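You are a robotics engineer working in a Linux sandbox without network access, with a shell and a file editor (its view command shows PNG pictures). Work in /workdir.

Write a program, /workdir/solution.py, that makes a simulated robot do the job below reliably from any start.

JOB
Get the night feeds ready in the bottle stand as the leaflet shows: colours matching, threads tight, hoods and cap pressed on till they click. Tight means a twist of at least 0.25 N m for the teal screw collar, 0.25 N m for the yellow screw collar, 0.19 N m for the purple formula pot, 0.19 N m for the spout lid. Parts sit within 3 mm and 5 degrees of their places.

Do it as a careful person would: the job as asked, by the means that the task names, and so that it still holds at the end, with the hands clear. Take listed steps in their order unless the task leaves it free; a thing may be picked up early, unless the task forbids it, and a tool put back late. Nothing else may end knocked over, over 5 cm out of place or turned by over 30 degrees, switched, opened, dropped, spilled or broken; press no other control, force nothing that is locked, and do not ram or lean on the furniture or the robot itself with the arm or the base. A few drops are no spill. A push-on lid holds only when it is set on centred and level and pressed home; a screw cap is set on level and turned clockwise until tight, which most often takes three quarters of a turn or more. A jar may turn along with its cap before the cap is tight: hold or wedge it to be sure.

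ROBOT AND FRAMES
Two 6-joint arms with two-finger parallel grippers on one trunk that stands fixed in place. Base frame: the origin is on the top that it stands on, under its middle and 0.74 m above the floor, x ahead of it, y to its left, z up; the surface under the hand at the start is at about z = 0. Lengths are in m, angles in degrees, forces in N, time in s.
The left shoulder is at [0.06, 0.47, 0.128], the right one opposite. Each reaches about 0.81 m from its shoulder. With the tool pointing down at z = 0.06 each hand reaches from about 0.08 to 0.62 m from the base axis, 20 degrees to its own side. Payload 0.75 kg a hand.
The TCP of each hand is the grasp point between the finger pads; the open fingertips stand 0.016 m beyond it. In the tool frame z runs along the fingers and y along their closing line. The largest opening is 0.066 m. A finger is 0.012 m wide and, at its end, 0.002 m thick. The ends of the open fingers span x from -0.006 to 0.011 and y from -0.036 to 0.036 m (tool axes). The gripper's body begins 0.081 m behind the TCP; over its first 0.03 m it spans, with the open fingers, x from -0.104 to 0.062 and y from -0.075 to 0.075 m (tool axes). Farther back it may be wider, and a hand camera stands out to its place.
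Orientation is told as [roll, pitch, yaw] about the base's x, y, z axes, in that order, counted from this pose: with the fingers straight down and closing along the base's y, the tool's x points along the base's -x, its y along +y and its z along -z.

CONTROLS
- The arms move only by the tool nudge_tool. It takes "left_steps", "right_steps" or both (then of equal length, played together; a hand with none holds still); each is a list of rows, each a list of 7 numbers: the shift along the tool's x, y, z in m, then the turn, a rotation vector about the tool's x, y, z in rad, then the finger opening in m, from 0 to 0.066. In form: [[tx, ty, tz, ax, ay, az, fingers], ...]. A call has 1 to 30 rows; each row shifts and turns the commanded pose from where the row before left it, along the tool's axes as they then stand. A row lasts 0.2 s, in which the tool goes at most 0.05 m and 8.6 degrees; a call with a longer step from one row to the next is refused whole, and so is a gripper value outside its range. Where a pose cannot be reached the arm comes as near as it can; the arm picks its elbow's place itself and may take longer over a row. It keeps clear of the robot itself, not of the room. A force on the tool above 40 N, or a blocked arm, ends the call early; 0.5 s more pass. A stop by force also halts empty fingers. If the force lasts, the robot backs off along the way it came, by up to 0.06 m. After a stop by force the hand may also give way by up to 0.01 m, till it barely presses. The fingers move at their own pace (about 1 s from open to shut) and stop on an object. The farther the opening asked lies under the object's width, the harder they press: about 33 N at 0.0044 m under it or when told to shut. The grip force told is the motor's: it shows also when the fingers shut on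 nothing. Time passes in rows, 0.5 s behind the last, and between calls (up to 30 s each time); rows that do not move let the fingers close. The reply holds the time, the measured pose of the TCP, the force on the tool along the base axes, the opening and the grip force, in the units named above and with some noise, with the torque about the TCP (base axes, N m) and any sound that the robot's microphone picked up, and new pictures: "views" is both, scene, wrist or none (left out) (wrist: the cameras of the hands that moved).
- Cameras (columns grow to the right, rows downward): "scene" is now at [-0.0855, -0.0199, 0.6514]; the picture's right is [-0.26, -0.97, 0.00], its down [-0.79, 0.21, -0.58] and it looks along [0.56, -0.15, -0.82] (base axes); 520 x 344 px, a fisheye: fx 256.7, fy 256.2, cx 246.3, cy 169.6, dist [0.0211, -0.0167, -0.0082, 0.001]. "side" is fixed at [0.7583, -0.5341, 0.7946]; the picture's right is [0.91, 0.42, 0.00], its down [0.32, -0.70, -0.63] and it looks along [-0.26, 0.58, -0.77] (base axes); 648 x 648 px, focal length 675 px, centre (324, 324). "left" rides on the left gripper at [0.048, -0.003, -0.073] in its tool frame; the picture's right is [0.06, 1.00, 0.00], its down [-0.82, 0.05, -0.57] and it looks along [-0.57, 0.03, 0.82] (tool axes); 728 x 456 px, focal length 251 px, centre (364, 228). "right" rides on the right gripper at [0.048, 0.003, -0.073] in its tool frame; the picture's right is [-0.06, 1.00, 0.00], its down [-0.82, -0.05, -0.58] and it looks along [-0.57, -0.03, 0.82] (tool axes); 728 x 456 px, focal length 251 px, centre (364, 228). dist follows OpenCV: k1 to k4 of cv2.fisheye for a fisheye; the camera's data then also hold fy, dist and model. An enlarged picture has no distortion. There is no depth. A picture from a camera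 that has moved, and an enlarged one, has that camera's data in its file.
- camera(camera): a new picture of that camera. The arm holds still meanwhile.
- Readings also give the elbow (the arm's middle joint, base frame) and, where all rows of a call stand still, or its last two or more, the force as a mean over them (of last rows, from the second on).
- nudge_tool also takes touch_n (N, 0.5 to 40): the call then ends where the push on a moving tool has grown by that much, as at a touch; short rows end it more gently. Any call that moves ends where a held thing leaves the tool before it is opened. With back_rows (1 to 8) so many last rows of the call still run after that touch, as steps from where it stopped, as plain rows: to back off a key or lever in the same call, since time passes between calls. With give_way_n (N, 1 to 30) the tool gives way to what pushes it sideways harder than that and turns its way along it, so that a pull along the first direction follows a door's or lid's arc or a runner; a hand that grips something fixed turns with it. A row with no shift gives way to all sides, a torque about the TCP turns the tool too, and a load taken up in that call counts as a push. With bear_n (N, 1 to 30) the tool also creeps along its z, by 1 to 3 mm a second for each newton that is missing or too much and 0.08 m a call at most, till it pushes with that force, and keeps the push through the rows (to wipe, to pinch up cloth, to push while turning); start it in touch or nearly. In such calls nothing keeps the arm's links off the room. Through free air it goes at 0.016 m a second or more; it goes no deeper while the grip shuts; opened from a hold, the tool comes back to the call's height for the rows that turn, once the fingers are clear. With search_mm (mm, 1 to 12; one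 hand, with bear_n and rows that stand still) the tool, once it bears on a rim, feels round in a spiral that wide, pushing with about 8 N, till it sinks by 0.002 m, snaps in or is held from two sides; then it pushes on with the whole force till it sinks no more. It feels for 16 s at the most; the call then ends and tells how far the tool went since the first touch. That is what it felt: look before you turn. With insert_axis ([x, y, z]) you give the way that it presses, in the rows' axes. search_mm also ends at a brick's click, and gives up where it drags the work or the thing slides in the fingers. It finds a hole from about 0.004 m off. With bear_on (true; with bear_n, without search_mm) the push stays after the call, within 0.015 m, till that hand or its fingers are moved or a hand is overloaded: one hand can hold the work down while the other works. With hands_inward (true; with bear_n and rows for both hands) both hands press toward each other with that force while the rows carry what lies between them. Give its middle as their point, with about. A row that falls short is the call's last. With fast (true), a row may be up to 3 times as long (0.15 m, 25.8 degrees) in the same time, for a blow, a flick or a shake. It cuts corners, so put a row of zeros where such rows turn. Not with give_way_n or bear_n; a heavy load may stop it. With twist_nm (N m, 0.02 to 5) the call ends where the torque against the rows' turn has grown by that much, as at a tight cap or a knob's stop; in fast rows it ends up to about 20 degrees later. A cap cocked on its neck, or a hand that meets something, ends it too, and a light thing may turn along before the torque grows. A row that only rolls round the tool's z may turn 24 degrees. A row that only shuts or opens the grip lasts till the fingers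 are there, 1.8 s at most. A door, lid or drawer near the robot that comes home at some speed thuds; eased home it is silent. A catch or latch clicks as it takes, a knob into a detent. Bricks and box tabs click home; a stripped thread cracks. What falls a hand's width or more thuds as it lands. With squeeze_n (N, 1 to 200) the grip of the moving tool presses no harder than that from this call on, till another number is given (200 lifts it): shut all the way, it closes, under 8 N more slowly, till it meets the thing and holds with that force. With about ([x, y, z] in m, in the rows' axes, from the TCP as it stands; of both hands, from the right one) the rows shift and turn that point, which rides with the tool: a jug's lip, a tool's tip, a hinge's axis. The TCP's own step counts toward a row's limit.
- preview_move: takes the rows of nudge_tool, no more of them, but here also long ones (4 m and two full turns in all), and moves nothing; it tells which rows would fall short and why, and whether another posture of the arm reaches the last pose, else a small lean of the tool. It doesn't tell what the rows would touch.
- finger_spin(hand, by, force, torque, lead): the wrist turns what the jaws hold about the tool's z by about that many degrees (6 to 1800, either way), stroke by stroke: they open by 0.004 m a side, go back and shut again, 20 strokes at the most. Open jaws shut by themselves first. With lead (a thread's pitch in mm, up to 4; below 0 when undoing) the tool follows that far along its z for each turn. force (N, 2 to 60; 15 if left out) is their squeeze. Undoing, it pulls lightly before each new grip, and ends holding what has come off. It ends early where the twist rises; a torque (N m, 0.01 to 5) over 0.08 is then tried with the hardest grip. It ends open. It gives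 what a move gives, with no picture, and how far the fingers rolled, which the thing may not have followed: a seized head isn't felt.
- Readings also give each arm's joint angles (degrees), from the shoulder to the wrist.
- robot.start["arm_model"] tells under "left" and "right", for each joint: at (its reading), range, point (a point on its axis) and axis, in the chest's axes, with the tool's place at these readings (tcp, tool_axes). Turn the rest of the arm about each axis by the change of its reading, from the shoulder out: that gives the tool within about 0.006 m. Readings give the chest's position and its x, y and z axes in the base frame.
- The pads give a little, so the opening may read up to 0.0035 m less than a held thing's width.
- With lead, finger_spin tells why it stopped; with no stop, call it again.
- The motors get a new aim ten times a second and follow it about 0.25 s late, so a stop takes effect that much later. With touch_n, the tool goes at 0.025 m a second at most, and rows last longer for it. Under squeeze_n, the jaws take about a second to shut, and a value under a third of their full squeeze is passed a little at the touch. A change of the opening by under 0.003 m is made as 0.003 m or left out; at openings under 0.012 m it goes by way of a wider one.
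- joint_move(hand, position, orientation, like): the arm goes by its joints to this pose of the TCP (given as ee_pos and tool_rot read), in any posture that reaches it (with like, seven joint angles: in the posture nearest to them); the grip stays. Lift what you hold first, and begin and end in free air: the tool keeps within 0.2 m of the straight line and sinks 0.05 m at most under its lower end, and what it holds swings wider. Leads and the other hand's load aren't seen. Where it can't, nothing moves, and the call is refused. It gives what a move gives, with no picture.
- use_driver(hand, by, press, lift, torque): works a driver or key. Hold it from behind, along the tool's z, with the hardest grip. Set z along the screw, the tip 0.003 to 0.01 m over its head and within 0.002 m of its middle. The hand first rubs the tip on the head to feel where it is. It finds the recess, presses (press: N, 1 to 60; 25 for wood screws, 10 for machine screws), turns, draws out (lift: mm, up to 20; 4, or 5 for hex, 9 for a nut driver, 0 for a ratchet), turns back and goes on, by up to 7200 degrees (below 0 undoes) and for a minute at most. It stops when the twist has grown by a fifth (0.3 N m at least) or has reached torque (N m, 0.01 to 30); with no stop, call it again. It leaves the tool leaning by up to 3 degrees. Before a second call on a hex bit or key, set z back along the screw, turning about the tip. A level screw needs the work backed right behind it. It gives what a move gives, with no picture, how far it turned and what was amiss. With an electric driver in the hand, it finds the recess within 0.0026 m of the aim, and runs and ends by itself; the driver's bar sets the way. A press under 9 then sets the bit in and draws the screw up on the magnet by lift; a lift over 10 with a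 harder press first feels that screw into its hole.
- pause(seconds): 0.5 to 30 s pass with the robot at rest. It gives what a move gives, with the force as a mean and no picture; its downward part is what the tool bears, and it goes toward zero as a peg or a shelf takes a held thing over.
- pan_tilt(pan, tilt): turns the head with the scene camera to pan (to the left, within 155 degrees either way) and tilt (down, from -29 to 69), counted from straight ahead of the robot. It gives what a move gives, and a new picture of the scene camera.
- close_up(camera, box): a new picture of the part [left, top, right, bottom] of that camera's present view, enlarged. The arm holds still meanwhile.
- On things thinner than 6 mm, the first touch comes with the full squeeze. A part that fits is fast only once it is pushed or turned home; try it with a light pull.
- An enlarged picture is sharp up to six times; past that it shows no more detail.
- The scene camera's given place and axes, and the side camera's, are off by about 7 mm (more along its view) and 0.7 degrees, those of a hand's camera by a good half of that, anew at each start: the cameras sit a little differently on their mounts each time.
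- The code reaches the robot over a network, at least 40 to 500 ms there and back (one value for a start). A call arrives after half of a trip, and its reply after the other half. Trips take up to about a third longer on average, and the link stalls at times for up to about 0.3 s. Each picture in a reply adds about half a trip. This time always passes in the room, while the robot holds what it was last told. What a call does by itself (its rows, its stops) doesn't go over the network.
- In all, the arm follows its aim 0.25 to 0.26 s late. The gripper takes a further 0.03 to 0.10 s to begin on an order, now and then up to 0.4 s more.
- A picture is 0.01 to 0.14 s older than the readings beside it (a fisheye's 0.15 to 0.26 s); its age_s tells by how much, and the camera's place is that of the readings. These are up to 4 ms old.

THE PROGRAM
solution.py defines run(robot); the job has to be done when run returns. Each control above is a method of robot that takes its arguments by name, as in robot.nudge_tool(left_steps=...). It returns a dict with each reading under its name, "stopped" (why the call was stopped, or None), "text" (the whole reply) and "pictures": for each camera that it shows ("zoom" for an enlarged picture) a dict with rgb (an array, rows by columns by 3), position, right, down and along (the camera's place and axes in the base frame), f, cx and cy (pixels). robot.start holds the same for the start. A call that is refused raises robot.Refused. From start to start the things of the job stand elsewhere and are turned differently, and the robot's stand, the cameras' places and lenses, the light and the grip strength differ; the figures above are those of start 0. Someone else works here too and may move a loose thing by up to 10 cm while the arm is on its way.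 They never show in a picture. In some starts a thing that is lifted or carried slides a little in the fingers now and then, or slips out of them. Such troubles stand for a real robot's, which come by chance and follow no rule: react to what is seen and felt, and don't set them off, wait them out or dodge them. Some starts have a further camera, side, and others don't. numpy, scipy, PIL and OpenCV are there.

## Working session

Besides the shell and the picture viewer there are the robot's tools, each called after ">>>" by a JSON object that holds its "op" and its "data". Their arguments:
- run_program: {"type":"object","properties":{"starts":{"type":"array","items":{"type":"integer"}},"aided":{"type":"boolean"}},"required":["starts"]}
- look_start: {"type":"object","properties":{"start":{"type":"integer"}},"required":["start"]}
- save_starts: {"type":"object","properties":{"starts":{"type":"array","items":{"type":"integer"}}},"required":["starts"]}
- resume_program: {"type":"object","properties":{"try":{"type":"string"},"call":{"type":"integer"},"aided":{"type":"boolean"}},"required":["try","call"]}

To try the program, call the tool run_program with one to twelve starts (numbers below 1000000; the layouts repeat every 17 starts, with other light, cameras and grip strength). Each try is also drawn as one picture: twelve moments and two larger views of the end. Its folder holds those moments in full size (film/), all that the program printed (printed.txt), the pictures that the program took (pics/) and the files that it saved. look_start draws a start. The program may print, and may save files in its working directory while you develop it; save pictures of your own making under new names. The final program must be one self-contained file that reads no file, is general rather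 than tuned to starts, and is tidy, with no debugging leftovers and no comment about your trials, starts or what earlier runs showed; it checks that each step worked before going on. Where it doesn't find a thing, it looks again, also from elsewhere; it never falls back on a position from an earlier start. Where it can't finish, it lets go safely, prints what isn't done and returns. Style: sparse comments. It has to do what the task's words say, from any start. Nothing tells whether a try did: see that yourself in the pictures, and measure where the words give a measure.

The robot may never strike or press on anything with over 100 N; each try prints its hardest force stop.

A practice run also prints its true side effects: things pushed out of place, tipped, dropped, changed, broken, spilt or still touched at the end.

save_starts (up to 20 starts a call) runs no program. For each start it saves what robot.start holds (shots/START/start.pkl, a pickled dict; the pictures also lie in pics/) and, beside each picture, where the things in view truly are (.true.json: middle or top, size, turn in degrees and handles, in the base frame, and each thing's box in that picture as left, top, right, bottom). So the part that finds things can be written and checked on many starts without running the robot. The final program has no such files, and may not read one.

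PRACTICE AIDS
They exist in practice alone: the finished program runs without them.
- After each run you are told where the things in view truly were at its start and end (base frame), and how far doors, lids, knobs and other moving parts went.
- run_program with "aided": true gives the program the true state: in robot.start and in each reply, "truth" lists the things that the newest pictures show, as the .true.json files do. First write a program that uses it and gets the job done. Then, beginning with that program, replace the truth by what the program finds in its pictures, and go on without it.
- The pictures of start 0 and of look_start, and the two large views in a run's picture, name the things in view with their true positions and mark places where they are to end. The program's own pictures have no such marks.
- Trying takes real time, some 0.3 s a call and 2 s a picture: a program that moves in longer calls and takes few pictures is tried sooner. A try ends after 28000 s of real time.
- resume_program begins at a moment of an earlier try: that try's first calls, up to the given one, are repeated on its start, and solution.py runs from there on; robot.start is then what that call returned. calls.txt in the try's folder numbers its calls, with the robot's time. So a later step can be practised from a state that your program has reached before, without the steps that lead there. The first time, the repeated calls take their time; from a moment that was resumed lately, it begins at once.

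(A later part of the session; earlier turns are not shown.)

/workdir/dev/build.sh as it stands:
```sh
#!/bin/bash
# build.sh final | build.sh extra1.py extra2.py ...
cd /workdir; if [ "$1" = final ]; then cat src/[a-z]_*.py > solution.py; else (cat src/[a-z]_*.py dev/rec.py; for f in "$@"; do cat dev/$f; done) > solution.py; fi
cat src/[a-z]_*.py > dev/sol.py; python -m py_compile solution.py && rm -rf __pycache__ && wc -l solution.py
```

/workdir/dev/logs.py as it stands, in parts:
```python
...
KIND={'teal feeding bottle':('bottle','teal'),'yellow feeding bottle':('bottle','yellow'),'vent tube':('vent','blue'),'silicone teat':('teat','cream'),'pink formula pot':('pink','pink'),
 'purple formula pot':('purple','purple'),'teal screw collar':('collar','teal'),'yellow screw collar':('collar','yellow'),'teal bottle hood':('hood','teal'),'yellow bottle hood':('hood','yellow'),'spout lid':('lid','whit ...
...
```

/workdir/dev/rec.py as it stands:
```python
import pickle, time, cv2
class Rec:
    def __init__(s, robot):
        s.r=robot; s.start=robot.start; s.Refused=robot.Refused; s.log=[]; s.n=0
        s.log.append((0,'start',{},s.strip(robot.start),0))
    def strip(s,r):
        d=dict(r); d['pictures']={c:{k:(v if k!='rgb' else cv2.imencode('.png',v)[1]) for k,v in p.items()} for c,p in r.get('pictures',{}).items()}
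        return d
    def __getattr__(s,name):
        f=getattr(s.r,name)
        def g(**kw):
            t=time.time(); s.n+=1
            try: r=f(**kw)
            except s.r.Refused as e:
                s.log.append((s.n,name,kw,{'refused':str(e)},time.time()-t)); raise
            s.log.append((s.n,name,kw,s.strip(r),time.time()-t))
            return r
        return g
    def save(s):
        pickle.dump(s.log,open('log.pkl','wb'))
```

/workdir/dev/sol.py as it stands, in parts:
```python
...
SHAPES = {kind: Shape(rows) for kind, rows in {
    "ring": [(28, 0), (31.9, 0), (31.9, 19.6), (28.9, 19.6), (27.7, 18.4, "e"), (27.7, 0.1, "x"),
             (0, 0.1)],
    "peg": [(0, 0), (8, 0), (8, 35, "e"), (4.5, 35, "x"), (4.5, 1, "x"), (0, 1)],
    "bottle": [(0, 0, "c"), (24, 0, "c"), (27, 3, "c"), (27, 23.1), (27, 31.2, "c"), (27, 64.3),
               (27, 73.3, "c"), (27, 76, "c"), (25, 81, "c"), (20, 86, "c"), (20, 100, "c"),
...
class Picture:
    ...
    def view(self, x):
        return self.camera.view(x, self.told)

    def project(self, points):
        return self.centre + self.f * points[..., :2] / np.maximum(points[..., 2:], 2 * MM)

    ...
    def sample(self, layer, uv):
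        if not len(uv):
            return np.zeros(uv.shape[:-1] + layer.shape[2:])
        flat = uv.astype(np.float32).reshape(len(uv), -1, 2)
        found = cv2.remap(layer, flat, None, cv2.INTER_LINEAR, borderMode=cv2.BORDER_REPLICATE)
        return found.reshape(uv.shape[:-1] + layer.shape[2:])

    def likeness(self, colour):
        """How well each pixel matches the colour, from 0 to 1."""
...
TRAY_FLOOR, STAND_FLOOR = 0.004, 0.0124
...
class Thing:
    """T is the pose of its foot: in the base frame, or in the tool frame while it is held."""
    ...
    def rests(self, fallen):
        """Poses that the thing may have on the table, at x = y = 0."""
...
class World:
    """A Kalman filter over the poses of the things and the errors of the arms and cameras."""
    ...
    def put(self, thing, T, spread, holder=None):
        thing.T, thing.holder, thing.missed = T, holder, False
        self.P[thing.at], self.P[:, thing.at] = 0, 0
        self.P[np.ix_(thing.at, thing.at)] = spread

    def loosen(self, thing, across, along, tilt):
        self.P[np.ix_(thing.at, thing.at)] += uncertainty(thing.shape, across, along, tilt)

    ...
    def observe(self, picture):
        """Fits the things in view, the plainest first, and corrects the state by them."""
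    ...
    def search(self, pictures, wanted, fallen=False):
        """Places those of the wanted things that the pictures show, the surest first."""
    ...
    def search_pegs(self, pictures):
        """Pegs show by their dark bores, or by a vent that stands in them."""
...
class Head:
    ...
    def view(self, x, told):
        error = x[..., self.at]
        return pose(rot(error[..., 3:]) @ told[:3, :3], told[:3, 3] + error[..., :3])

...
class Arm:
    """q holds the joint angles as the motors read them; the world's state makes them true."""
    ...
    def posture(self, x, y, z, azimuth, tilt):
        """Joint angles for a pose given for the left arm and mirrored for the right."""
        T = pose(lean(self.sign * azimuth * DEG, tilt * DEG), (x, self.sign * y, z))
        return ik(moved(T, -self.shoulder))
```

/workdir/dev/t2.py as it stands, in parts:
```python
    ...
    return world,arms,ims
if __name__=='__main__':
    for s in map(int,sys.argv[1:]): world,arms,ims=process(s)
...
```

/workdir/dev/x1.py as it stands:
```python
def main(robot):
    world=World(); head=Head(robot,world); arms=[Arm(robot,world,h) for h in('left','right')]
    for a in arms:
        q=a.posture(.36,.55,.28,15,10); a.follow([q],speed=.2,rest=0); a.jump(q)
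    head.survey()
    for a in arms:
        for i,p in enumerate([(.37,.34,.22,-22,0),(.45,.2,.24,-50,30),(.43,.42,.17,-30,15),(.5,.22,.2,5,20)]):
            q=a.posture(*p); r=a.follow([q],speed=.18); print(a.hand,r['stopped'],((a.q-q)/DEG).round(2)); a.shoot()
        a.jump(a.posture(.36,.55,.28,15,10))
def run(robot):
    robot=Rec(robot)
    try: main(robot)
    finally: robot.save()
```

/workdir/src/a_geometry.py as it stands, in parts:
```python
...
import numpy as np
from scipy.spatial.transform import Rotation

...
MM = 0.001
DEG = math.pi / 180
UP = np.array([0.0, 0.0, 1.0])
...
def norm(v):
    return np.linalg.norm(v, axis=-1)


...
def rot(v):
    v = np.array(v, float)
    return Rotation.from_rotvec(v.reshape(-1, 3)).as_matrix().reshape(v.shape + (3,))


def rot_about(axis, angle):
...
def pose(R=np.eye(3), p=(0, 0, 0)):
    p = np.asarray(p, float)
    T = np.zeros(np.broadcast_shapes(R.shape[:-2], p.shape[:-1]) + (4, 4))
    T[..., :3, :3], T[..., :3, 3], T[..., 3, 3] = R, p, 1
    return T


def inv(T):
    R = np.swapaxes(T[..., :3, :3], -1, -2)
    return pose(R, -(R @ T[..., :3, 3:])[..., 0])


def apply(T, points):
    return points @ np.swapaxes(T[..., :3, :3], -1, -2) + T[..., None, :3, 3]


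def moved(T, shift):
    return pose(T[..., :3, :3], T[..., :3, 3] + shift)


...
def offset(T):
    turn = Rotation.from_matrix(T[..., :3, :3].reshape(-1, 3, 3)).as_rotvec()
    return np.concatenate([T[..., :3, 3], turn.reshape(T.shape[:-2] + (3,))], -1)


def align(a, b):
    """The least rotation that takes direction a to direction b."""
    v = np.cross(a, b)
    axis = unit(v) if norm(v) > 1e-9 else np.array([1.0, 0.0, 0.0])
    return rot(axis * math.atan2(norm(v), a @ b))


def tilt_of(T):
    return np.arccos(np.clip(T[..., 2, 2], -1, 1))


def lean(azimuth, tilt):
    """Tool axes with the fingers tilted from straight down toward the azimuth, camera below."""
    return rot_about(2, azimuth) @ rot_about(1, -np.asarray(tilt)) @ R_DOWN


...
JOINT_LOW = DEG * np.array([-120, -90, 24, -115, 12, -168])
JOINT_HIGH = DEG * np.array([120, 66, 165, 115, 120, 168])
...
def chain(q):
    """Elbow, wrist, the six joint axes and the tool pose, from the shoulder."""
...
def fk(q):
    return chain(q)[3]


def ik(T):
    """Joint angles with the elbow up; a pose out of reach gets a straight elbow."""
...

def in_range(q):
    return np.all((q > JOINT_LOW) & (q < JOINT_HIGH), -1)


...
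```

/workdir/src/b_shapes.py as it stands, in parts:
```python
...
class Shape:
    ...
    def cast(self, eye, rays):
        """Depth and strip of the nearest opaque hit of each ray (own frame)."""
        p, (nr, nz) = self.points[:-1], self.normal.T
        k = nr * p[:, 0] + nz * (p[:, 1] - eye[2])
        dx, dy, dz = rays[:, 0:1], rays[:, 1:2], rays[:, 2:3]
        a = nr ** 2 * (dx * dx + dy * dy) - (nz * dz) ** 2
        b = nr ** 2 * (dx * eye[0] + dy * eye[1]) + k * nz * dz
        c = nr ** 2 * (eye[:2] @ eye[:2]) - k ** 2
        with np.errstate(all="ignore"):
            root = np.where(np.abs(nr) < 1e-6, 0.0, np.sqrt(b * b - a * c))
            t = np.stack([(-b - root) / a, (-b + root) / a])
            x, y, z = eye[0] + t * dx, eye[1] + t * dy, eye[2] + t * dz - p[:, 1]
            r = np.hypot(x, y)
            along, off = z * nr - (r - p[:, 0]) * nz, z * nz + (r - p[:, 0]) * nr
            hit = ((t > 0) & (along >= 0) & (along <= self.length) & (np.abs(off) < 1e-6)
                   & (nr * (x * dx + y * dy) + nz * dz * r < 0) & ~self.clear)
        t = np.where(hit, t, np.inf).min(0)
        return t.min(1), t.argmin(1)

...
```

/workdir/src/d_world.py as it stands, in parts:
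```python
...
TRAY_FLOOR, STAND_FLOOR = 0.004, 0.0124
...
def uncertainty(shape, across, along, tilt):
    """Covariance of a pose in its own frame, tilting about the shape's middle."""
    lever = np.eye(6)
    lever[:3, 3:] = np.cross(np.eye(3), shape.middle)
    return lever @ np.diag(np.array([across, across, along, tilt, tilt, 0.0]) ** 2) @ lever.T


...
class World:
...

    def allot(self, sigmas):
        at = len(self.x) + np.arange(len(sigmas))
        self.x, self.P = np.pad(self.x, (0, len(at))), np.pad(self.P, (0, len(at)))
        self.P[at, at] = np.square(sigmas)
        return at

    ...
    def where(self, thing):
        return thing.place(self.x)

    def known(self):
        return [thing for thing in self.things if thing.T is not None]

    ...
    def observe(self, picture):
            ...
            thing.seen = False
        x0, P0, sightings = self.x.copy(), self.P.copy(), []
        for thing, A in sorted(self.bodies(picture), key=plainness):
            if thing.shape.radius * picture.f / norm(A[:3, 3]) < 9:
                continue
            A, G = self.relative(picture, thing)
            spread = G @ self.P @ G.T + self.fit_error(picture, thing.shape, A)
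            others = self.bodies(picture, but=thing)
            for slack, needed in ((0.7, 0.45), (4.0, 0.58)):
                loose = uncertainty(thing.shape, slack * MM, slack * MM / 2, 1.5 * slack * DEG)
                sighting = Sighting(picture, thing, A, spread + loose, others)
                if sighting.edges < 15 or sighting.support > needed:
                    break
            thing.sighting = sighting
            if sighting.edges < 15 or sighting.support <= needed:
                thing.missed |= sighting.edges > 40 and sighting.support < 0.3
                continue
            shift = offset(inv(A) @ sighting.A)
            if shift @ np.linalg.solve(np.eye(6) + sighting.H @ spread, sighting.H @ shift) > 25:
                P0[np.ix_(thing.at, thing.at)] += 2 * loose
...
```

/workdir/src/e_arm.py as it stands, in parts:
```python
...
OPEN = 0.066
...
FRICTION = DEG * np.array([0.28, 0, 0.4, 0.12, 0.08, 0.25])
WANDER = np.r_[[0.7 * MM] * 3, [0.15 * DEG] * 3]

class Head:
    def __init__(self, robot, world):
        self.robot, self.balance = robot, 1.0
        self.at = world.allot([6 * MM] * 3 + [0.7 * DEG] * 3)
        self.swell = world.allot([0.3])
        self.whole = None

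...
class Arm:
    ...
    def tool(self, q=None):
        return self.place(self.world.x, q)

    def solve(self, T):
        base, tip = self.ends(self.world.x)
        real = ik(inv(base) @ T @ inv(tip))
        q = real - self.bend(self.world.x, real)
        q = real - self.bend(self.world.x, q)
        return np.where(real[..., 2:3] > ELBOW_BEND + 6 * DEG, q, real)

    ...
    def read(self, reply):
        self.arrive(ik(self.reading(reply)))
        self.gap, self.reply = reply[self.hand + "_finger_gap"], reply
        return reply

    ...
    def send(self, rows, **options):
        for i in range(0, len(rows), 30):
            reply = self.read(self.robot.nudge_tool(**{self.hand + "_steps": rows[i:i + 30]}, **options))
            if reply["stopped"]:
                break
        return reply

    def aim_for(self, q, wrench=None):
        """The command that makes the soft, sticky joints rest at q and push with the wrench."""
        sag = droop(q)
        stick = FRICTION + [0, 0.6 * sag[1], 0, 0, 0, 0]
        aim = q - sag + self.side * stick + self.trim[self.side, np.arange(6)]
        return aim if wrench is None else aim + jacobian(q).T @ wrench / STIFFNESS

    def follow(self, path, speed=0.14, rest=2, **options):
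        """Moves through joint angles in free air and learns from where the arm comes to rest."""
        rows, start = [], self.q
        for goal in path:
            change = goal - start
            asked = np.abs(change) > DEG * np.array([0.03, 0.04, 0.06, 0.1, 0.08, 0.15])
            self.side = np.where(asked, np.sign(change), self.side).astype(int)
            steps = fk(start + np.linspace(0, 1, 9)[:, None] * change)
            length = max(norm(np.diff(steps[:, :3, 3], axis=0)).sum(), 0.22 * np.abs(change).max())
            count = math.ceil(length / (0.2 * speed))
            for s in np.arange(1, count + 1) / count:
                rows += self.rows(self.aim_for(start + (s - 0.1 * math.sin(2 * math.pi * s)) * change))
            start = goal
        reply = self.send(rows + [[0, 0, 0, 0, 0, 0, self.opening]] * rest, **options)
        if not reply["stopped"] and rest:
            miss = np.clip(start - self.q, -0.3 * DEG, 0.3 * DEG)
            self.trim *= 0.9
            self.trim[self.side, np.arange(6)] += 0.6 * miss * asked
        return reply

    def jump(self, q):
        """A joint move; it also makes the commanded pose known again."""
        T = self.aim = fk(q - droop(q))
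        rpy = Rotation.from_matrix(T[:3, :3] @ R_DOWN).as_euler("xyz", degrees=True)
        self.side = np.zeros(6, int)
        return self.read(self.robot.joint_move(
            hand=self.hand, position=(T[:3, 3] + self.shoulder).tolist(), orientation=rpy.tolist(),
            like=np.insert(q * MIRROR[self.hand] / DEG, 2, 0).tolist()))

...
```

View /workdir/start0/pics/000_side.png

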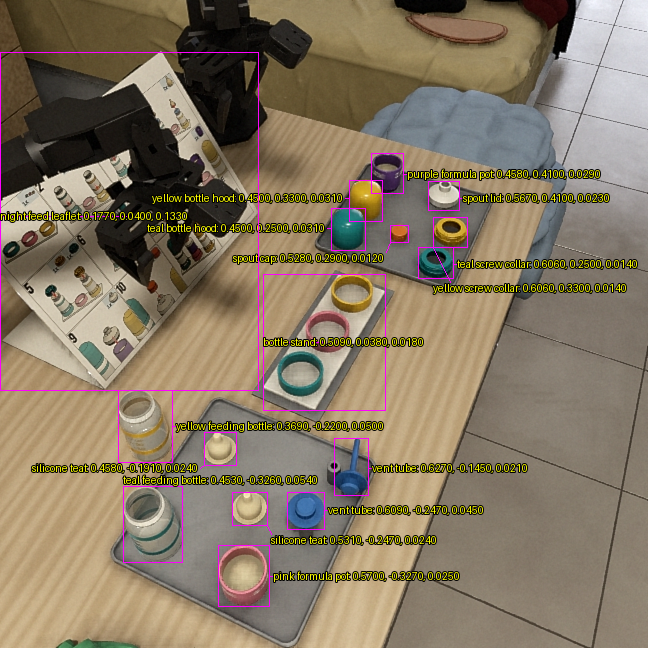

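View /workdir/start0/pics/000_scene.png

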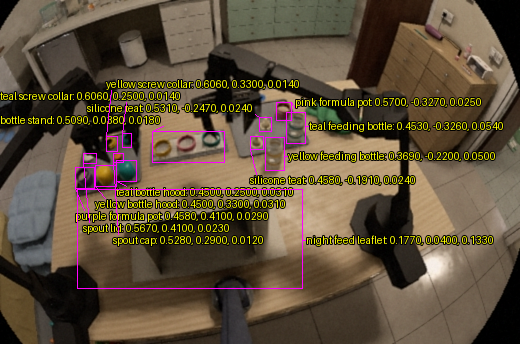

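```bash
cd /workdir && python - <<'E'
import re
p='src/a_geometry.py'; s=open(p).read()
s=s.replace('''def tilt_of(T):''','''def blend(A, B, shares):
    shares = np.asarray(shares, float)[..., None]
    return pose(A[:3, :3] @ rot(shares * offset(inv(A) @ B)[3:]), A[:3, 3] + shares * (B - A)[:3, 3])


def spun(T, angle):
    return T @ pose(rot_about(2, angle))


def spun_like(T, other):
    """The pose T, turned about its own z to lie as near to the other as it can."""
    return pose(align(other[:3, 2], T[:3, 2]) @ other[:3, :3], T[:3, 3])


def along(T, distance):
    return moved(T, distance * T[..., :3, 2])


def tilt_of(T):''')
s=s.replace('''def in_range(q):
    return np.all((q > JOINT_LOW) & (q < JOINT_HIGH), -1)
''','''def leeway(q):
    return np.minimum(q - JOINT_LOW, JOINT_HIGH - q).min(-1)


def mileage(path):
    """Distance gone at each point of a path of joint angles, with turns counted as well."""
    shifts = norm(np.diff(fk(path)[:, :3, 3], axis=0))
    return np.r_[0, np.cumsum(np.maximum(shifts, 0.2 * np.abs(np.diff(path, axis=0)).max(1)))]
''')
open(p,'w').write(s)
p='src/b_shapes.py'; s=open(p).read()
s=s.replace("along, off = z * nr - (r - p[:, 0]) * nz, z * nz + (r - p[:, 0]) * nr","run, off = z * nr - (r - p[:, 0]) * nz, z * nz + (r - p[:, 0]) * nr").replace("(along >= 0) & (along <= self.length)","(run >= 0) & (run <= self.length)")
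open(p,'w').write(s)
p='src/e_arm.py'; s=open(p).read()
a=s.index('    def follow('); b=s.index('    def jump(')
s=s[:a]+'''    def follow(self, path, speed, rest=2, wrench=None, **options):
        """Moves through joint angles, easing in and out."""
        path = np.vstack([self.q, path])
        miles = mileage(path)
        count = math.ceil(miles[-1] / (0.2 * speed) + 0.5)
        shares = np.arange(1, count + 1) / count
        marks = miles[-1] * (shares - 0.12 * np.sin(2 * math.pi * shares))
        rows, anchor = [], self.q
        for q in np.stack([np.interp(marks, miles, angles) for angles in path.T], 1):
            asked = np.abs(q - anchor) > NOTICED
            self.side = np.where(asked, np.sign(q - anchor), self.side).astype(int)
            anchor = np.where(asked, q, anchor)
            rows += self.rows(self.aim_for(q, wrench))
        return self.send(rows + [[0, 0, 0, 0, 0, 0, self.opening]] * rest, **options)

    def line(self, T):
        start = self.tool()
        count = math.ceil(norm(offset(inv(start) @ T) * [1, 1, 1, 0.2, 0.2, 0.2]) / 0.01 + 0.01)
        return self.solve(blend(start, T, np.arange(1, count + 1) / count))

    def glide(self, T, speed=0.04, **options):
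        """Goes straight through free air, and learns from where the joints come to rest."""
        path, start = self.line(T), self.q
        reply = self.follow(path, speed, **options)
        miss = np.clip(path[-1] - self.q, -0.4 * DEG, 0.4 * DEG)
        self.trim[self.side, np.arange(6)] += 0.7 * miss * (np.abs(path[-1] - start) > NOTICED)
        return reply

'''+s[b:]
s=s.replace('''WANDER = np.r_''','''NOTICED = DEG * np.array([0.03, 0.04, 0.06, 0.1, 0.08, 0.15])
WANDER = np.r_''')
s=s.replace('''        self.swell = world.allot([0.3])
        self.whole''','''        self.swell = world.allot([0.2], -0.3)
        self.whole''').replace("self.swell = world.allot([0.3])","self.swell = world.allot([0.2], -0.3)")
open(p,'w').write(s)
p='src/d_world.py'; s=open(p).read()
s=s.replace('''    def allot(self, sigmas):''','''    def allot(self, sigmas, mean=0.0):''').replace('''        self.P[at, at] = np.square(sigmas)
        return at''','''        self.x[at], self.P[at, at] = mean, np.square(sigmas)
        return at''')
s=s.replace('''            for slack, needed in ((0.7, 0.45), (4.0, 0.58)):
                loose = uncertainty(thing.shape, slack * MM, slack * MM / 2, 1.5 * slack * DEG)
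''','''            for slack, needed in ((0.7, 0.45), (4.0, 0.58)):
                rocks = thing.kind not in ("ring", "peg")
                loose = uncertainty(thing.shape, slack * MM, rocks * slack * MM / 2, rocks * 1.5 * slack * DEG)
''')
open(p,'w').write(s)
E
cat > src/f_plan.py <<'E'

# ---------------------------------------------------------------- planning

FINGERTIP = MM * np.array([2.5, 0, 16])
BACK_OFF = 0.06
SPINS = np.arange(48) * math.pi / 24

# For each kind: how low the fingertips reach on it (mm), its width there (mm), and the least and
# greatest angle between the fingers and its axis. The first hold is the one that seats it.
HOLDS = {
    "bottle": [(89, 40, 0, 80), (50, 54, 70, 130)],
    "vent": [(72.5, 23, 0, 70), (40, 7.6, 50, 130)],
    "teat": [(4.5, 30.8, 0, 70), (2, 30.8, 80, 120)],
    "collar": [(4, 55.4, 0, 70), (1, 55.4, 80, 180)],
    "hood": [(18, 56, 0, 70), (14, 56, 80, 180)],
    "base pot": [(28, 54, 0, 70)],
    "top pot": [(28, 54, 0, 70)],
    "lid": [(10, 54, 0, 70), (8, 54, 80, 180)],
    "cap": [(4, 28, 0, 70), (3, 28, 80, 180)],
}


class Grasp:
    """T is the tool's pose in the frame of the thing."""

    def __init__(self, low, width, angle, flipped, seats):
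        self.width, self.angle, self.seats = width, angle, seats
        self.opening = min(width + 20 * MM, OPEN)
        R, s = lean(0, angle) @ rot_about(2, math.pi * flipped), math.sin(angle)
        self.T = pose(R, np.array([8 * MM * s, 0, low + 4.7 * MM * s]) - R @ FINGERTIP)
        self.merit = -abs(angle / DEG - 35) / 15 - 2 * flipped


GRASPS = {kind: [Grasp(low * MM, width * MM, angle * DEG, flipped, i == 0)
                 for i, (low, width, least, most) in enumerate(holds)
                 for angle in range(least, most + 1, 5 if i == 0 else 10) for flipped in (0, 1)]
          for kind, holds in HOLDS.items()}


def hand_spheres(gap):
    """Centres and radii in the tool frame."""
    d = np.array([1.5, 5, 10, 17, 26, 38, 52, 68, 85])
    r = np.minimum(1 + 0.21 * d, 11.5)
    half = np.minimum(5 + 0.35 * d, 29) - r
    rows = [np.c_[2.5 + k * half, side * (gap / MM / 2 + 0.11 * d + r), 16 - d, r]
            for side in (-1, 1) for k in (-1, 0, 1)]
    rows += [[x, y, -96, 18] for x in (-16, 16) for y in range(-60, 61, 30)]
    rows += [[53, 0, -82, 15], [-82, -10, -112, 24], [-82, 10, -112, 24], [-50, 0, -120, 24],
             [0, 0, -130, 36], [0, 0, -165, 36], [0, 0, -200, 40]]
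    return MM * np.vstack(rows)


class Planner:
    def __init__(self, world, arms):
        self.world, self.arms = world, arms

    def spheres(self, arm, q, gap, load=None):
        hand = hand_spheres(gap)
        if load:
            skin = apply(load[1], load[0].shape.skin)
            hand = np.vstack([hand, np.c_[skin, np.zeros(len(skin))]])
        elbow, wrist, _, _ = chain(q)
        links = arm.shoulder + np.stack([0.6 * elbow, elbow] + [elbow + s * (wrist - elbow) for s in
                                                               (0.2, 0.4, 0.55, 0.7, 0.85)], 1)
        radii = np.r_[hand[:, 3], MM * np.array([45, 60, 50, 40, 36, 36, 36])]
        return np.concatenate([apply(arm.tool(q), hand[:, :3]), links], 1), radii

    def clearance(self, arm, q, gap, but=(), close=(), load=None):
        """For each row of q the distance from everything, up to 4 cm. Things named close may be
        grazed; load is a thing and its pose in the tool frame."""
        if not len(q):
            return np.zeros(0)
        centres, radii = self.spheres(arm, q, gap, load)
        x, y, z = np.moveaxis(centres, -1, 0)
        leaflet = np.max([0.89 * (x - 0.315 + 0.51 * z), z - 0.27, np.abs(y - 0.025) - 0.285], 0)
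        floor = z - np.where(radii < 4 * MM, TRAY_FLOOR - 4 * MM, 6 * MM)
        room = np.minimum(np.minimum(leaflet, floor) - radii, 0.04)
        for thing in self.world.known():
            if thing not in but and thing.holder is not arm:
                points = apply(inv(self.world.where(thing)), centres)
                near = norm(points - thing.shape.middle) < thing.shape.bound + radii + 0.04
                distance = thing.shape.distance(points[near]) - radii[np.nonzero(near)[1]]
                room[near] = np.minimum(room[near], distance + 8 * MM * (thing in close))
        for other in self.arms:
            if other is not arm:
                theirs, sizes = self.spheres(other, other.q[None], other.gap)
                near = norm(centres - theirs[0].mean(0)) < 0.45
                distance = (cdist(centres[near], theirs[0]) - sizes).min(1) - radii[np.nonzero(near)[1]]
                room[near] = np.minimum(room[near], distance - 5 * MM)
        return room.min(1)

    def merits(self, arm, thing, T, grasp, rise, close):
        """How good the grasp is at each spin, for the thing at T and raised by rise; -inf if unfit."""
        tools = spun(T, SPINS) @ grasp.T
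        q = arm.solve(np.stack([tools, along(tools, -BACK_OFF / 2), along(tools, -BACK_OFF),
                                moved(tools, UP * rise / 2), moved(tools, UP * rise)]))
        slack = leeway(q).min(0)
        fit = np.nonzero((slack > 0) & (np.abs(q - q[0]).max((0, 2)) < 60 * DEG))[0]
        merit = np.full(len(SPINS), -np.inf)
        if len(fit):
            lower = T[:3, 2] * (1 if tilt_of(T) < 0.3 else 0)
            room = self.clearance(arm, q[:, fit].reshape(-1, 6), grasp.opening, but=[thing], close=close)
            room = room.reshape(5, -1).min(0) / MM
            ease = (np.minimum(slack[fit] / DEG, 16) / 3 - np.abs(q[0, fit, 3:]).sum(1) / (90 * DEG)
                    - 8 * np.abs(tools[fit, 2, 1]))
            merit[fit] = np.where(room > 1, 4 * np.log(np.clip(room, 1, 14)) + ease, -np.inf)
        return merit

    def table(self, arm, thing, T, rise, close=(), seating=False):
        return np.array([self.merits(arm, thing, T, grasp, rise, close) if grasp.seats or not seating
                         else np.full(len(SPINS), -np.inf) for grasp in GRASPS[thing.kind]])

    def stretch(self, a, b, level):
        """Joint angles from a to b; with level, the tool takes the shortest turn."""
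        shares = np.linspace(0, 1, 2 + int(mileage(np.array([a, b]))[-1] / 0.015))
        if not level:
            return a + shares[:, None] * (b - a)
        A, B = [pose(rot_about(2, -q[0])) @ fk(q) for q in (a, b)]
        return ik(pose(rot_about(2, a[0] + shares * (b[0] - a[0]))) @ blend(A, B, shares))

    def route(self, arm, goal, gap):
        """A clear path to these joint angles, or None. A pot stays upright on it."""
        thing = arm.held
        load = thing and (thing, thing.T)
        ends = np.array([arm.q, goal])
        end_room = self.clearance(arm, ends, gap, load=load)
        end_slack = min(leeway(ends).min(), 0) - 6 * DEG

        def clear(a, b):
            for level in (True, False):
                path = self.stretch(a, b, level)
                tools = arm.tool(path)
                far = norm(tools[:, None, :3, 3] - arm.tool(ends)[:, :3, 3])
                needed = np.minimum((np.minimum(end_room, 0.02) - 2 * MM + 0.15 * far).min(1), 0.022)
                spills = thing and "pot" in thing.kind and tilt_of(tools @ thing.T).max() > 12 * DEG
                if (not spills and leeway(path).min() > end_slack and np.abs(np.diff(path, axis=0)).max() < 14 * DEG
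                        and np.all(self.clearance(arm, path, gap, load=load) > needed)):
                    return path
            return None

        def detours(q):
            T, inward = fk(q), -np.array([math.cos(q[0]), math.sin(q[0]), 0])
            shifts = [UP * up + inward * back for up in (0.03, 0.06, 0.1, 0.15, 0.2) for back in (0, 0.05, 0.11)]
            turned = [pose(rot_about(2, turn) @ T[:3, :3], T[:3, 3]) for turn in (0, -0.6, 0.6)]
            return [q] + [v for v in ik(np.array([moved(V, s) for V in turned for s in shifts])) if leeway(v) > 0]

        firsts, lasts, parts = detours(arm.q), detours(goal), {}
        pairs = [(mileage(np.array([arm.q, a, b, goal]))[-1], i, j)
                 for i, a in enumerate(firsts) for j, b in enumerate(lasts)]
        tried = 0
        for _, i, j in sorted(pairs):
            for key, a, b in ((("first", i), arm.q, firsts[i]), (("last", j), lasts[j], goal)):
                if key not in parts:
                    parts[key] = clear(a, b)
            if parts["first", i] is not None and parts["last", j] is not None:
                middle, tried = clear(firsts[i], lasts[j]), tried + 1
                if middle is not None:
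                    return np.vstack([parts["first", i], middle, parts["last", j]])
                if tried > 400:
                    break
        return None
E
sed -i 's/^from scipy.spatial.transform import Rotation/from scipy.spatial.distance import cdist\nfrom scipy.spatial.transform import Rotation/' src/a_geometry.py
sed -i '/lower = T\[:3, 2\]/d' src/f_plan.py
dev/build.sh x1.py; python - <<'E'
import json
for s in range(17):
    t=json.load(open(f'/workdir/shots/{s}/pics/000_scene.true.json'))['things']
    print(s,[(x['centre'],x['yaw'],x['tilt']) for x in t if x['name']=='vent tube'], sorted({x['name'] for x in t}-{'bottle stand','teal feeding bottle','vent tube','silicone teat','yellow feeding bottle','pink formula pot','teal screw collar','teal bottle hood','yellow screw collar','yellow bottle hood','purple formula pot','spout lid','spout cap','night feed leaflet'}))
E
```

```text
1195 solution.py
0 [([0.609, -0.247, 0.045], 0.0, 0), ([0.627, -0.145, 0.021], 16.0, 81)] []
1 [([0.606, -0.23, 0.045], 0.0, 0), ([0.579, -0.161, 0.017], -166.0, 75)] []
2 [([0.631, -0.182, 0.015], 79.0, 79), ([0.435, -0.122, 0.02], 72.0, 80)] []
3 [([0.606, -0.23, 0.045], 0.0, 0), ([0.568, -0.164, 0.017], -169.0, 75)] []
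4 [([0.606, -0.237, 0.017], -6.0, 75), ([0.569, -0.164, 0.045], 12.0, 0)] []
5 [([0.574, -0.257, 0.045], -177.0, 0), ([0.434, -0.16, 0.018], 93.0, 75)] []
6 [([0.598, -0.261, 0.045], 0.0, 0), ([0.374, -0.298, 0.018], -119.0, 84)] []
7 [([0.583, -0.204, 0.017], -112.0, 75), ([0.59, -0.122, 0.016], -31.0, 72)] []
8 [([0.566, -0.237, 0.017], 176.0, 75), ([0.617, -0.086, 0.015], 11.0, 72)] ['green toddler t-shirt']
9 [([0.613, -0.247, 0.045], -1.0, 0), ([0.604, -0.146, 0.018], -92.0, 75)] []
10 [([0.463, -0.16, 0.015], 171.0, 79), ([0.595, -0.147, 0.015], 144.0, 79)] []
11 [([0.599, -0.246, 0.017], 96.0, 75), ([0.616, -0.084, 0.018], -149.0, 84)] ['green toddler t-shirt']
12 [([0.523, -0.152, 0.018], -103.0, 75), ([0.597, -0.238, 0.017], -25.0, 75)] []
13 [([0.462, -0.168, 0.017], 64.0, 75), ([0.609, -0.091, 0.014], -159.0, 75)] ['silicone mat']
14 [([0.448, -0.129, 0.017], -65.0, 75), ([0.612, -0.215, 0.018], 40.0, 77)] []
15 [([0.598, -0.254, 0.045], -8.0, 0), ([0.609, -0.174, 0.045], -8.0, 0)] []
16 [([0.464, -0.089, 0.018], -91.0, 75), ([0.603, -0.038, 0.018], 134.0, 84)] []
```

```bash
cd /workdir && df -h . | tail -1; du -sh runs; ls runs/010_start18/pics | head -40; cat runs/010_start18/calls.txt | cut -c1-150 | head -20; python - <<'E'
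import sys; sys.path.insert(0,'dev')
from logs import *
log=load('010_start18')
for l in log[9:12]: print(l[0],l[1],{k:(v if k not in('pictures','truth') else '...') for k,v in l[3].items()})
E
```

```text
/dev/vda        252G  1.9G   80G   3% /
433M	runs
000_left.json
000_left.png
000_right.json
000_right.png
000_scene.json
000_scene.png
000_side.json
000_side.png
006_scene.json
006_scene.png
007_zoom.json
007_zoom.png
008_zoom.json
008_zoom.png
009_zoom.json
009_zoom.png
011_left.json
011_left.png
014_left.json
014_left.png
016_left.json
016_left.png
019_left.json
019_left.png
022_right.json
022_right.png
025_right.json
025_right.png
027_right.json
027_right.png
030_right.json
030_right.png
1 3.5 s nudge_tool
2 4.3 s joint_move
3 6.1 s nudge_tool
4 6.9 s joint_move
5 8.2 s pan_tilt
6 8.4 s close_up
7 8.6 s close_up
8 8.7 s close_up
9 11.5 s nudge_tool
10 11.6 s camera
11 14.2 s nudge_tool
12 14.3 s camera
13 17.4 s nudge_tool
14 17.5 s camera
15 20.2 s nudge_tool
16 20.3 s camera
17 22.1 s joint_move
18 24.8 s nudge_tool
19 24.9 s camera
20 27.5 s nudge_tool
9 nudge_tool {'stopped': None, 'text': "time_s: 11.5\nleft_ee_pos: [0.3678, 0.3422, 0.2168]\nleft_tool_rot: [-0.2, 0.5, -21.4]\nleft_ft_force: [-2.4, 1.7, -0.5]\nleft_mean force: [-3.35, 1.96, -1.02]\nleft_wrist_torque: [0.0, -0.04, -0.01]\nleft_finger_gap: 0.066\nleft_gripper_force: 0.0\nleft_joint angles: [22.4, -4.5, 0.0, 97.4, 0.2, 87.6, 0.9]\nleft_elbow: [0.093, 0.456, 0.4319]\nright_ee_pos: [0.3602, -0.5501, 0.2776]\nright_tool_rot: [0.2, -9.6, -14.8]\nright_ft_force: [2.6, -0.7, 1.4]\nright_mean force: [3.09, -1.26, 0.87]\nright_wrist_torque: [0.08, 0.1, 0.04]\nright_finger_gap: 0.066\nright_gripper_force: 0.1\nright_joint angles: [-15.1, -14.9, 0.0, 97.0, 0.2, 88.4, -0.3]\nright_elbow: [0.041, -0.465, 0.4329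]\nleft joints allow a turn about the tool's z of: [170.0, -170.0]\nchest position: [0.0, -0.0001, 0.1278]\nchest axes: [[1.0, 0.0, 0.0], [0.0, 1.0, 0.0], [0.0, 0.0, 1.0]]\nhead pan, tilt: [0.1, 45.1]", 'time_s': 11.5, 'left_ee_pos': [0.3678, 0.3422, 0.2168], 'left_tool_rot': [-0.2, 0.5, -21.4], 'left_ft_force': [-2.4, 1.7, -0.5], 'left_mean force': [-3.35, 1.96, -1.02], 'left_wrist_torque': [0.0, -0.04, -0.01], 'left_finger_gap': 0.066, 'left_gripper_force': 0.0, 'left_joint angles': [22.4, -4.5, 0.0, 97.4, 0.2, 87.6, 0.9], 'left_elbow': [0.093, 0.456, 0.4319], 'right_ee_pos': [0.3602, -0.5501, 0.2776], 'right_tool_rot': [0.2, -9.6, -14.8], 'right_ft_force': [2.6, -0.7, 1.4], 'right_mean force': [3.09, -1.26, 0.87], 'right_wrist_torque': [0.08, 0.1, 0.04], 'right_finger_gap': 0.066, 'right_gripper_force': 0.1, 'right_joint angles': [-15.1, -14.9, 0.0, 97.0, 0.2, 88.4, -0.3], 'right_elbow': [0.041, -0.465, 0.4329], "left joints allow a turn about the tool's z of": [170.0, -170.0], 'chest position': [0.0, -0.0001, 0.1278], 'chest axes': [[1.0, 0.0, 0.0], [0.0, 1.0, 0.0], [0.0, 0.0, 1.0]], 'head pan, tilt': [0.1, 45.1], 'truth': '...', 'pictures': '...'}
10 camera {'stopped': None, 'text': 'taken', 'taken': '', 'truth': '...', 'pictures': '...'}
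11 nudge_tool {'stopped': None, 'text': "time_s: 14.2\nleft_ee_pos: [0.4479, 0.1984, 0.2369]\nleft_tool_rot: [-0.1, -29.5, -50.0]\nleft_ft_force: [-7.3, 4.3, -3.0]\nleft_mean force: [-7.26, 4.81, -3.22]\nleft_wrist_torque: [0.09, 0.1, 0.05]\nleft_finger_gap: 0.066\nleft_gripper_force: 0.1\nleft_joint angles: [31.1, 3.9, 0.0, 88.5, 10.7, 60.0, -22.1]\nleft_elbow: [0.1278, 0.429, 0.4231]\nright_ee_pos: [0.3601, -0.5502, 0.2779]\nright_tool_rot: [0.2, -9.6, -14.8]\nright_ft_force: [3.0, -0.9, 0.6]\nright_mean force: [2.69, -0.83, 0.64]\nright_wrist_torque: [0.08, 0.06, -0.03]\nright_finger_gap: 0.066\nright_gripper_force: 0.0\nright_joint angles: [-15.1, -14.9, 0.0, 97.0, 0.2, 88.4, -0.3]\nright_elbow: [0.041, -0.465, 0.4329]\nleft joints allow a turn about the tool's z of: [150.0, -190.0]\nchest position: [0.0, -0.0001, 0.1278]\nchest axes: [[1.0, 0.0, 0.0], [0.0, 1.0, 0.0], [0.0, 0.0, 1.0]]\nhead pan, tilt: [0.1, 45.1]", 'time_s': 14.2, 'left_ee_pos': [0.4479, 0.1984, 0.2369], 'left_tool_rot': [-0.1, -29.5, -50.0], 'left_ft_force': [-7.3, 4.3, -3.0], 'left_mean force': [-7.26, 4.81, -3.22], 'left_wrist_torque': [0.09, 0.1, 0.05], 'left_finger_gap': 0.066, 'left_gripper_force': 0.1, 'left_joint angles': [31.1, 3.9, 0.0, 88.5, 10.7, 60.0, -22.1], 'left_elbow': [0.1278, 0.429, 0.4231], 'right_ee_pos': [0.3601, -0.5502, 0.2779], 'right_tool_rot': [0.2, -9.6, -14.8], 'right_ft_force': [3.0, -0.9, 0.6], 'right_mean force': [2.69, -0.83, 0.64], 'right_wrist_torque': [0.08, 0.06, -0.03], 'right_finger_gap': 0.066, 'right_gripper_force': 0.0, 'right_joint angles': [-15.1, -14.9, 0.0, 97.0, 0.2, 88.4, -0.3], 'right_elbow': [0.041, -0.465, 0.4329], "left joints allow a turn about the tool's z of": [150.0, -190.0], 'chest position': [0.0, -0.0001, 0.1278], 'chest axes': [[1.0, 0.0, 0.0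], [0.0, 1.0, 0.0], [0.0, 0.0, 1.0]], 'head pan, tilt': [0.1, 45.1], 'truth': '...', 'pictures': '...'}
```

```bash
cd /workdir && cat > src/g_hands.py <<'E'

# ---------------------------------------------------------------- handling

SQUEEZE = {"teat": 10, "vent": 15}


class Setback(Exception):
    """A step did not work out; it may when it is tried afresh."""


class Hands:
    def __init__(self, robot, world):
        self.world, self.head = world, Head(robot, world)
        self.arms = [Arm(robot, world, hand) for hand in ("left", "right")]
        self.planner = Planner(world, self.arms)
        self.overview = []

    def other(self, arm):
        return self.arms[arm is self.arms[0]]

    @staticmethod
    def home(arm):
        return arm.posture(0.36, 0.55, 0.28, 15, 10)

    def travel(self, arm, q):
        path = self.planner.route(arm, q, arm.gap if arm.held else max(arm.gap, arm.opening))
        if path is None:
            raise Setback(f"the {arm.hand} arm has no clear way")
        reply = arm.follow(path, 0.11 if arm.held else 0.16)
        if reply["stopped"]:
            raise Setback(f"the {arm.hand} arm was stopped: {reply['stopped']}")

    def park(self, arm):
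        if np.abs(arm.q - self.home(arm)).max() > 5 * DEG:
            arm.opening = OPEN
            self.travel(arm, self.home(arm))

    def survey(self):
        self.overview = self.head.survey()
        world = self.world
        for picture in self.overview:
            world.observe(picture)
        world.search(self.overview, [t for t in world.things if t.T is None and t.kind != "peg"])
        world.search_pegs(self.overview)
        for picture in self.overview:
            world.observe(picture)

    def settle(self, arm, target, tolerance, tries=4):
        """Brings the tool to the pose that target() gives."""
        for _ in range(tries):
            error = offset(inv(arm.tool()) @ target())
            if norm(error * [1, 1, 1, 0.04, 0.04, 0.04]) < tolerance:
                break
            arm.glide(target())

    def rise_for(self, thing, T):
        """How far a thing at T must go up to be clear of what it sits in or on."""
        tops = [self.world.where(t)[2, 3] + t.shape.height for t in self.world.known()
                if t is not thing and not t.holder and norm((self.world.where(t) - T)[:2, 3]) < 0.02]
        return max(max(tops, default=0) - T[2, 3] + 0.012, 0.03)

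    @staticmethod
    def stack(thing):
        return [thing] + Hands.stack(thing.seat) if thing else []

    def approach(self, arm, thing, grasp, spin):
        """Puts the open fingers round the thing."""
        def target():
            return spun(self.world.where(thing), spin) @ grasp.T

        arm.opening = grasp.opening
        self.travel(arm, arm.solve(along(target(), -BACK_OFF)))
        arm.look()
        if not thing.seen:
            raise Setback(f"the {thing.name} is not where it was")
        arm.glide(along(target(), -0.5 * BACK_OFF), 0.06)
        arm.look()
        self.settle(arm, lambda: along(target(), -0.5 * BACK_OFF), 2 * MM, 2)
        arm.glide(target())
        arm.look()
        self.settle(arm, target, 1.3 * MM)

    def close_on(self, arm, thing, width, force):
        arm.grip(0.0, squeeze_n=force)
        if not -6 * MM < arm.gap - width < 3 * MM:
            raise Setback(f"the fingers did not close on the {thing.name}")

    def take(self, arm, thing):
        self.world.put(thing, inv(arm.tool()) @ self.world.where(thing),
                       uncertainty(thing.shape, 1.5 * MM, 1 * MM, 2.5 * DEG), arm)
        arm.held = thing

    def pick(self, arm, thing, grasp, spin):
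        rise = self.rise_for(thing, self.world.where(thing))
        self.approach(arm, thing, grasp, spin)
        self.close_on(arm, thing, grasp.width, SQUEEZE.get(thing.kind, 25))
        self.take(arm, thing)
        thing.seat = None
        arm.glide(moved(arm.tool(), UP * rise), 0.05)
        self.check_hold(arm, grasp)

    def check_hold(self, arm, grasp):
        thing = arm.held
        self.world.loosen(thing, 0.7 * MM, 0.7 * MM, 1 * DEG)
        arm.look()
        if arm.gap < grasp.width - 7 * MM:
            raise Setback(f"the {thing.name} slipped out")

    def bring(self, arm, goal):
        """The tool's pose that has the held thing at the goal, turned as little as can be."""
        return spun_like(goal, self.world.where(arm.held)) @ inv(arm.held.T)

    def let_go(self, arm, grasp):
        thing = arm.held
        T = self.world.where(thing)
        arm.grip(grasp.opening)
        if thing:
            self.world.put(thing, T, uncertainty(thing.shape, 1.5 * MM, 1.5 * MM, 2 * DEG))
        arm.held = None

    def withdraw(self, arm):
        arm.glide(along(arm.tool(), -BACK_OFF), 0.06)
        arm.look()

    def lower(self, arm, grasp, spin, goal, entry):
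        """Carries the held thing over goal() and lowers it; entry is where it first may touch."""
        thing = arm.held
        rise = self.rise_for(thing, goal())
        tool = moved(spun(goal(), spin), UP * rise) @ grasp.T
        self.travel(arm, arm.solve(spun_like(moved(goal(), UP * rise), tool @ thing.T) @ inv(thing.T)))
        self.check_hold(arm, grasp)
        for height, tolerance in ((rise, 1.5 * MM), (entry + 5 * MM, 0.5 * MM)):
            def target():
                return self.bring(arm, along(goal(), height) if tilt_of(goal()) < 0.3 else moved(goal(), UP * height))

            if height < rise:
                arm.glide(target())
                self.check_hold(arm, grasp)
            self.settle(arm, target, tolerance)
        arm.glide(self.bring(arm, moved(goal(), -UP * MM)), 0.025)
        arm.look()

    def leg(self, thing, picks, places):
        """The best merit, grasp and spins that two tables have in common."""
        merit = np.minimum(picks.max(1), places.max(1)) + 0.3 * (picks.max(1) + places.max(1))
        merit += [grasp.merit for grasp in GRASPS[thing.kind]]
        i = merit.argmax()
        return merit[i], GRASPS[thing.kind][i], SPINS[picks[i].argmax()], SPINS[places[i].argmax()]

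    def free_spots(self, thing):
        """Places on the bare table that both arms reach, the roomiest first."""
        spots = np.mgrid[0.36:0.441:0.02, -0.1:0.201:0.02, 0:1].reshape(3, -1).T
        disc = np.mgrid[-0.05:0.051:0.005, -0.05:0.051:0.005, 0:1].reshape(3, -1).T
        disc = disc[norm(disc) < thing.shape.bound + 5 * MM]
        picture = self.overview[0]
        uv = picture.project(apply(inv(picture.view(self.world.x)), spots[:, None] + disc))
        bare = picture.sample(picture.likeness("wood"), uv).mean(1)
        others = np.array([self.world.where(t)[:3, 3] for t in self.world.known() if t is not thing])
        room = np.minimum(cdist(spots[:, :2], others[:, :2]).min(1), 0.13)
        merit = 2 * bare + 10 * room - 3 * norm(spots - [0.40, 0.02, 0])
        return spots[np.argsort(-merit)]

    def plan(self, thing, goal, seat):
        """The first leg on the way to the goal: arm, grasp, spins, and a stop on the table or None."""
        table, T = self.planner.table, self.world.where(thing)
        picks = [table(arm, thing, T, self.rise_for(thing, T), self.stack(thing.seat)) for arm in self.arms]
        places = [table(arm, thing, goal, self.rise_for(thing, goal), self.stack(seat), True) for arm in self.arms]
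        plans = [(self.leg(thing, pick, place), arm, None) for arm, pick, place in zip(self.arms, picks, places)]
        if max(plan[0][0] for plan in plans) < 12:
            spot = self.free_spots(thing)[0]
            for rest in thing.rests(thing.kind == "vent")[thing.kind == "vent":25:2]:
                rest = moved(rest, spot - UP * TRAY_FLOOR - [1, 1, 0] * (rest[:3, :3] @ thing.shape.middle))
                stops = [table(arm, thing, rest, 0.03) for arm in self.arms]
                onward = max(self.leg(thing, stop, place)[0] for stop, place in zip(stops, places))
                for arm, pick, stop in zip(self.arms, picks, stops):
                    merit, *rest_of_leg = self.leg(thing, pick, stop)
                    plans.append(((0.8 * min(merit, onward) + 0.2 * max(min(merit, 30), min(onward, 30)) - 4, *rest_of_leg), arm, rest))
        (merit, grasp, first, last), arm, stop = max(plans, key=lambda plan: plan[0][0])
        self.merit = merit
        if merit == -np.inf:
            raise Setback(f"the {thing.name} cannot be gripped where it lies")
        return arm, grasp, first, last, stop

    def fetch(self, thing, seat, height, entry):
        """Takes the thing to its seat, by way of the table if need be, and keeps hold of it."""
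        def goal():
            return along(self.world.where(seat), height)

        for _ in range(4):
            arm, grasp, first, last, stop = self.plan(thing, goal(), seat)
            self.park(self.other(arm))
            self.pick(arm, thing, grasp, first)
            if stop is None:
                self.lower(arm, grasp, last, goal, entry)
                return arm, grasp
            self.lower(arm, grasp, last, lambda: stop, 0)
            self.let_go(arm, grasp)
            self.withdraw(arm)
        raise Setback(f"the {thing.name} cannot be brought to its place")
E
cat > dev/dry.py <<'E'
import sys,json,time,pickle
from sol import *
from logs import KIND
class FakeRobot:
    def __init__(s): s.start=pickle.load(open('/workdir/shots/0/start.pkl','rb'))
def dry_arm():
    def follow(s,path,speed,rest=2,**k):
        path=np.vstack([s.q,path]); s.q=path[-1]; T[0]+=mileage(path)[-1]/speed+1; 
        if leeway(path).min()<-6*DEG: print('   LIMIT',(path[leeway(path).argmin()]/DEG).round())
        if not s.held: s.gap=s.opening
        return {'stopped':None}
    def look(s):
        for t in s.world.things: t.seen=True
    Arm.follow=follow; Arm.look=look
    def grip(s,o,**k): s.opening=s.gap=o
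    Arm.grip=grip
    def close_on(s,arm,thing,width,force): arm.gap=width; arm.opening=0
    Hands.close_on=close_on
    def spots(s,thing): return np.array([[.39,.02,0]])
    Hands.free_spots=spots
T=[0]
def setup(n):
    world=World(); H=Hands(FakeRobot(),world); tr=json.load(open(f'/workdir/shots/{n}/pics/000_scene.true.json'))['things']; D={}
    for a in H.arms: a.q=H.home(a)
    def add(k,c,T): t=Thing(world,k,c); world.put(t,T,np.zeros((6,6))); D.setdefault(k,[]).append(t); D[c+' '+k]=t
    for t in tr:
        c=np.array(t['centre'])
        if t['name']=='bottle stand':
            a=np.radians(t['yaw']); u=np.array([np.cos(a),np.sin(a),0])
            for k,col in((-1,'teal'),(0,'pink'),(1,'yellow')): add('ring',col,pose(p=(c+k*.085*u)*[1,1,0]+UP*STAND_FLOOR))
        elif t['name'] in KIND:
            k,col=KIND[t['name']]; k={'pink':'base pot','purple':'top pot'}.get(k,k)
            R=np.eye(3) if t['tilt']<5 else rot_about(2,DIRS.get((n,len(D.get(k,[]))),t['yaw'])*DEG)@rot_about(1,t['tilt']*DEG)
            add(k,col,pose(R,c-R@SHAPES[k].middle))
    return world,H,D
DIRS={}
def steps(D):
    B=[D['teal bottle'],D['yellow bottle']]; C=[D['teal collar'],D['yellow collar']]
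    return [(B[0],D['teal ring'],0,.0196),(B[1],D['yellow ring'],0,.0196)]+[(v,b,.0315,.0065) for v,b in zip(D['vent'],B)]+[(t,v,.071,.01) for t,v in zip(D['teat'],D['vent'])]+[(c,b,.091,.014) for c,b in zip(C,B)]+[(D[c.colour+' hood'],c,.0114,.008) for c in C]+[(D['pink base pot'],D['pink ring'],0,.0196),(D['purple top pot'],D['pink base pot'],.036,.006),(D['white lid'],D['purple top pot'],.044,.006),(D['orange cap'],D['white lid'],.026,.012)]
if __name__=='__main__':
    dry_arm(); plan=Hands.plan
    def p(s,thing,goal,seat):
        t=time.time(); r=plan(s,thing,goal,seat); print(f"{thing.name}:{r[0].hand[0]}{r[1].angle/DEG:.0f}{'' if r[1].seats else 't'}{'F' if r[1].T[2,0]>1e-6 else ''}{'S' if r[4] is not None else ''}({s.merit:.0f}{f' {time.time()-t:.0f}s' if time.time()-t>2 else ''})",end=' ',flush=True); return r
    Hands.plan=p
    for n in map(int,sys.argv[1:]):
        world,H,D=setup(n); T[0]=0; print('\n==',n); t0=time.time()
        for thing,seat,h,e in steps(D):
            try:
                arm,g=H.fetch(thing,seat,h,e); H.let_go(arm,g); thing.seat=seat; H.withdraw(arm)
            except Setback as x:
                print('\n  !!',x); world.put(thing,along(world.where(seat),h),np.zeros((6,6))); thing.seat=seat
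                for a in H.arms: a.held=None; a.q=H.home(a)
        print('time',round(T[0]),round(time.time()-t0))
E
dev/build.sh x1.py; cd dev; export OMP_NUM_THREADS=1 OPENBLAS_NUM_THREADS=1; (timeout 500 python dry.py 15 0 > /tmp/a.txt 2>&1 &  timeout 500 python dry.py 7 16 > /tmp/b.txt 2>&1; wait); cat /tmp/a.txt /tmp/b.txt
```

```text
1394 solution.py

== 15
teal bottle:r30(24) yellow bottle:r30S(20) yellow bottle:l55(20) blue vent:r35(24) blue vent:r70FS(1 6s) blue vent:r70FS(-3 7s) 
  !! the right arm has no clear way
cream teat:r30(21) cream teat:r35S(13) cream teat:l45(15) teal collar:l45(19) yellow collar:l30(22) teal hood:l45(21) yellow hood:l35(23) 
  !! the pink base pot cannot be gripped where it lies

  !! the purple top pot cannot be gripped where it lies
white lid:l25F(14) orange cap:l40(18) time 279 31

== 0
teal bottle:r30(24) yellow bottle:r30S(20) yellow bottle:l55(20) blue vent:r35(24) blue vent:r120tS(9 6s) blue vent:l35(23) cream teat:r25(21) cream teat:r35S(13) cream teat:l45(15) teal collar:l45(19) yellow collar:l30(22) teal hood:l45(21) 
  !! the left arm has no clear way
yellow hood:l35(23) 
  !! the pink base pot cannot be gripped where it lies

  !! the purple top pot cannot be gripped where it lies
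white lid:l25F(15) orange cap:l25(18) time 284 25

== 7
teal bottle:r35(24) yellow bottle:r30S(20) yellow bottle:l55(20) blue vent:r50(21) blue vent:r100tS(3 6s) blue vent:l35(22) cream teat:r25(21) cream teat:r35S(14) cream teat:l45(15) teal collar:l40(19) yellow collar:l30(22) teal hood:l45(21) yellow hood:l35(23) 
  !! the pink base pot cannot be gripped where it lies

  !! the purple top pot cannot be gripped where it lies
white lid:l20F(16) 
  !! the left arm has no clear way
orange cap:l25(21) time 293 26

== 16
teal bottle:r35(23) yellow bottle:r30S(20) yellow bottle:l35F(20) blue vent:r40(22) 
  !! the blue vent cannot be gripped where it lies
cream teat:r35(21) cream teat:r35S(14) cream teat:l45(15) teal collar:l30(21) yellow collar:l25(21) teal hood:l35(22) yellow hood:l35(23) pink base pot:r35S(11) pink base pot:l55(12) purple top pot:l60(13) white lid:l15(19) orange cap:l20(21) time 321 28
```

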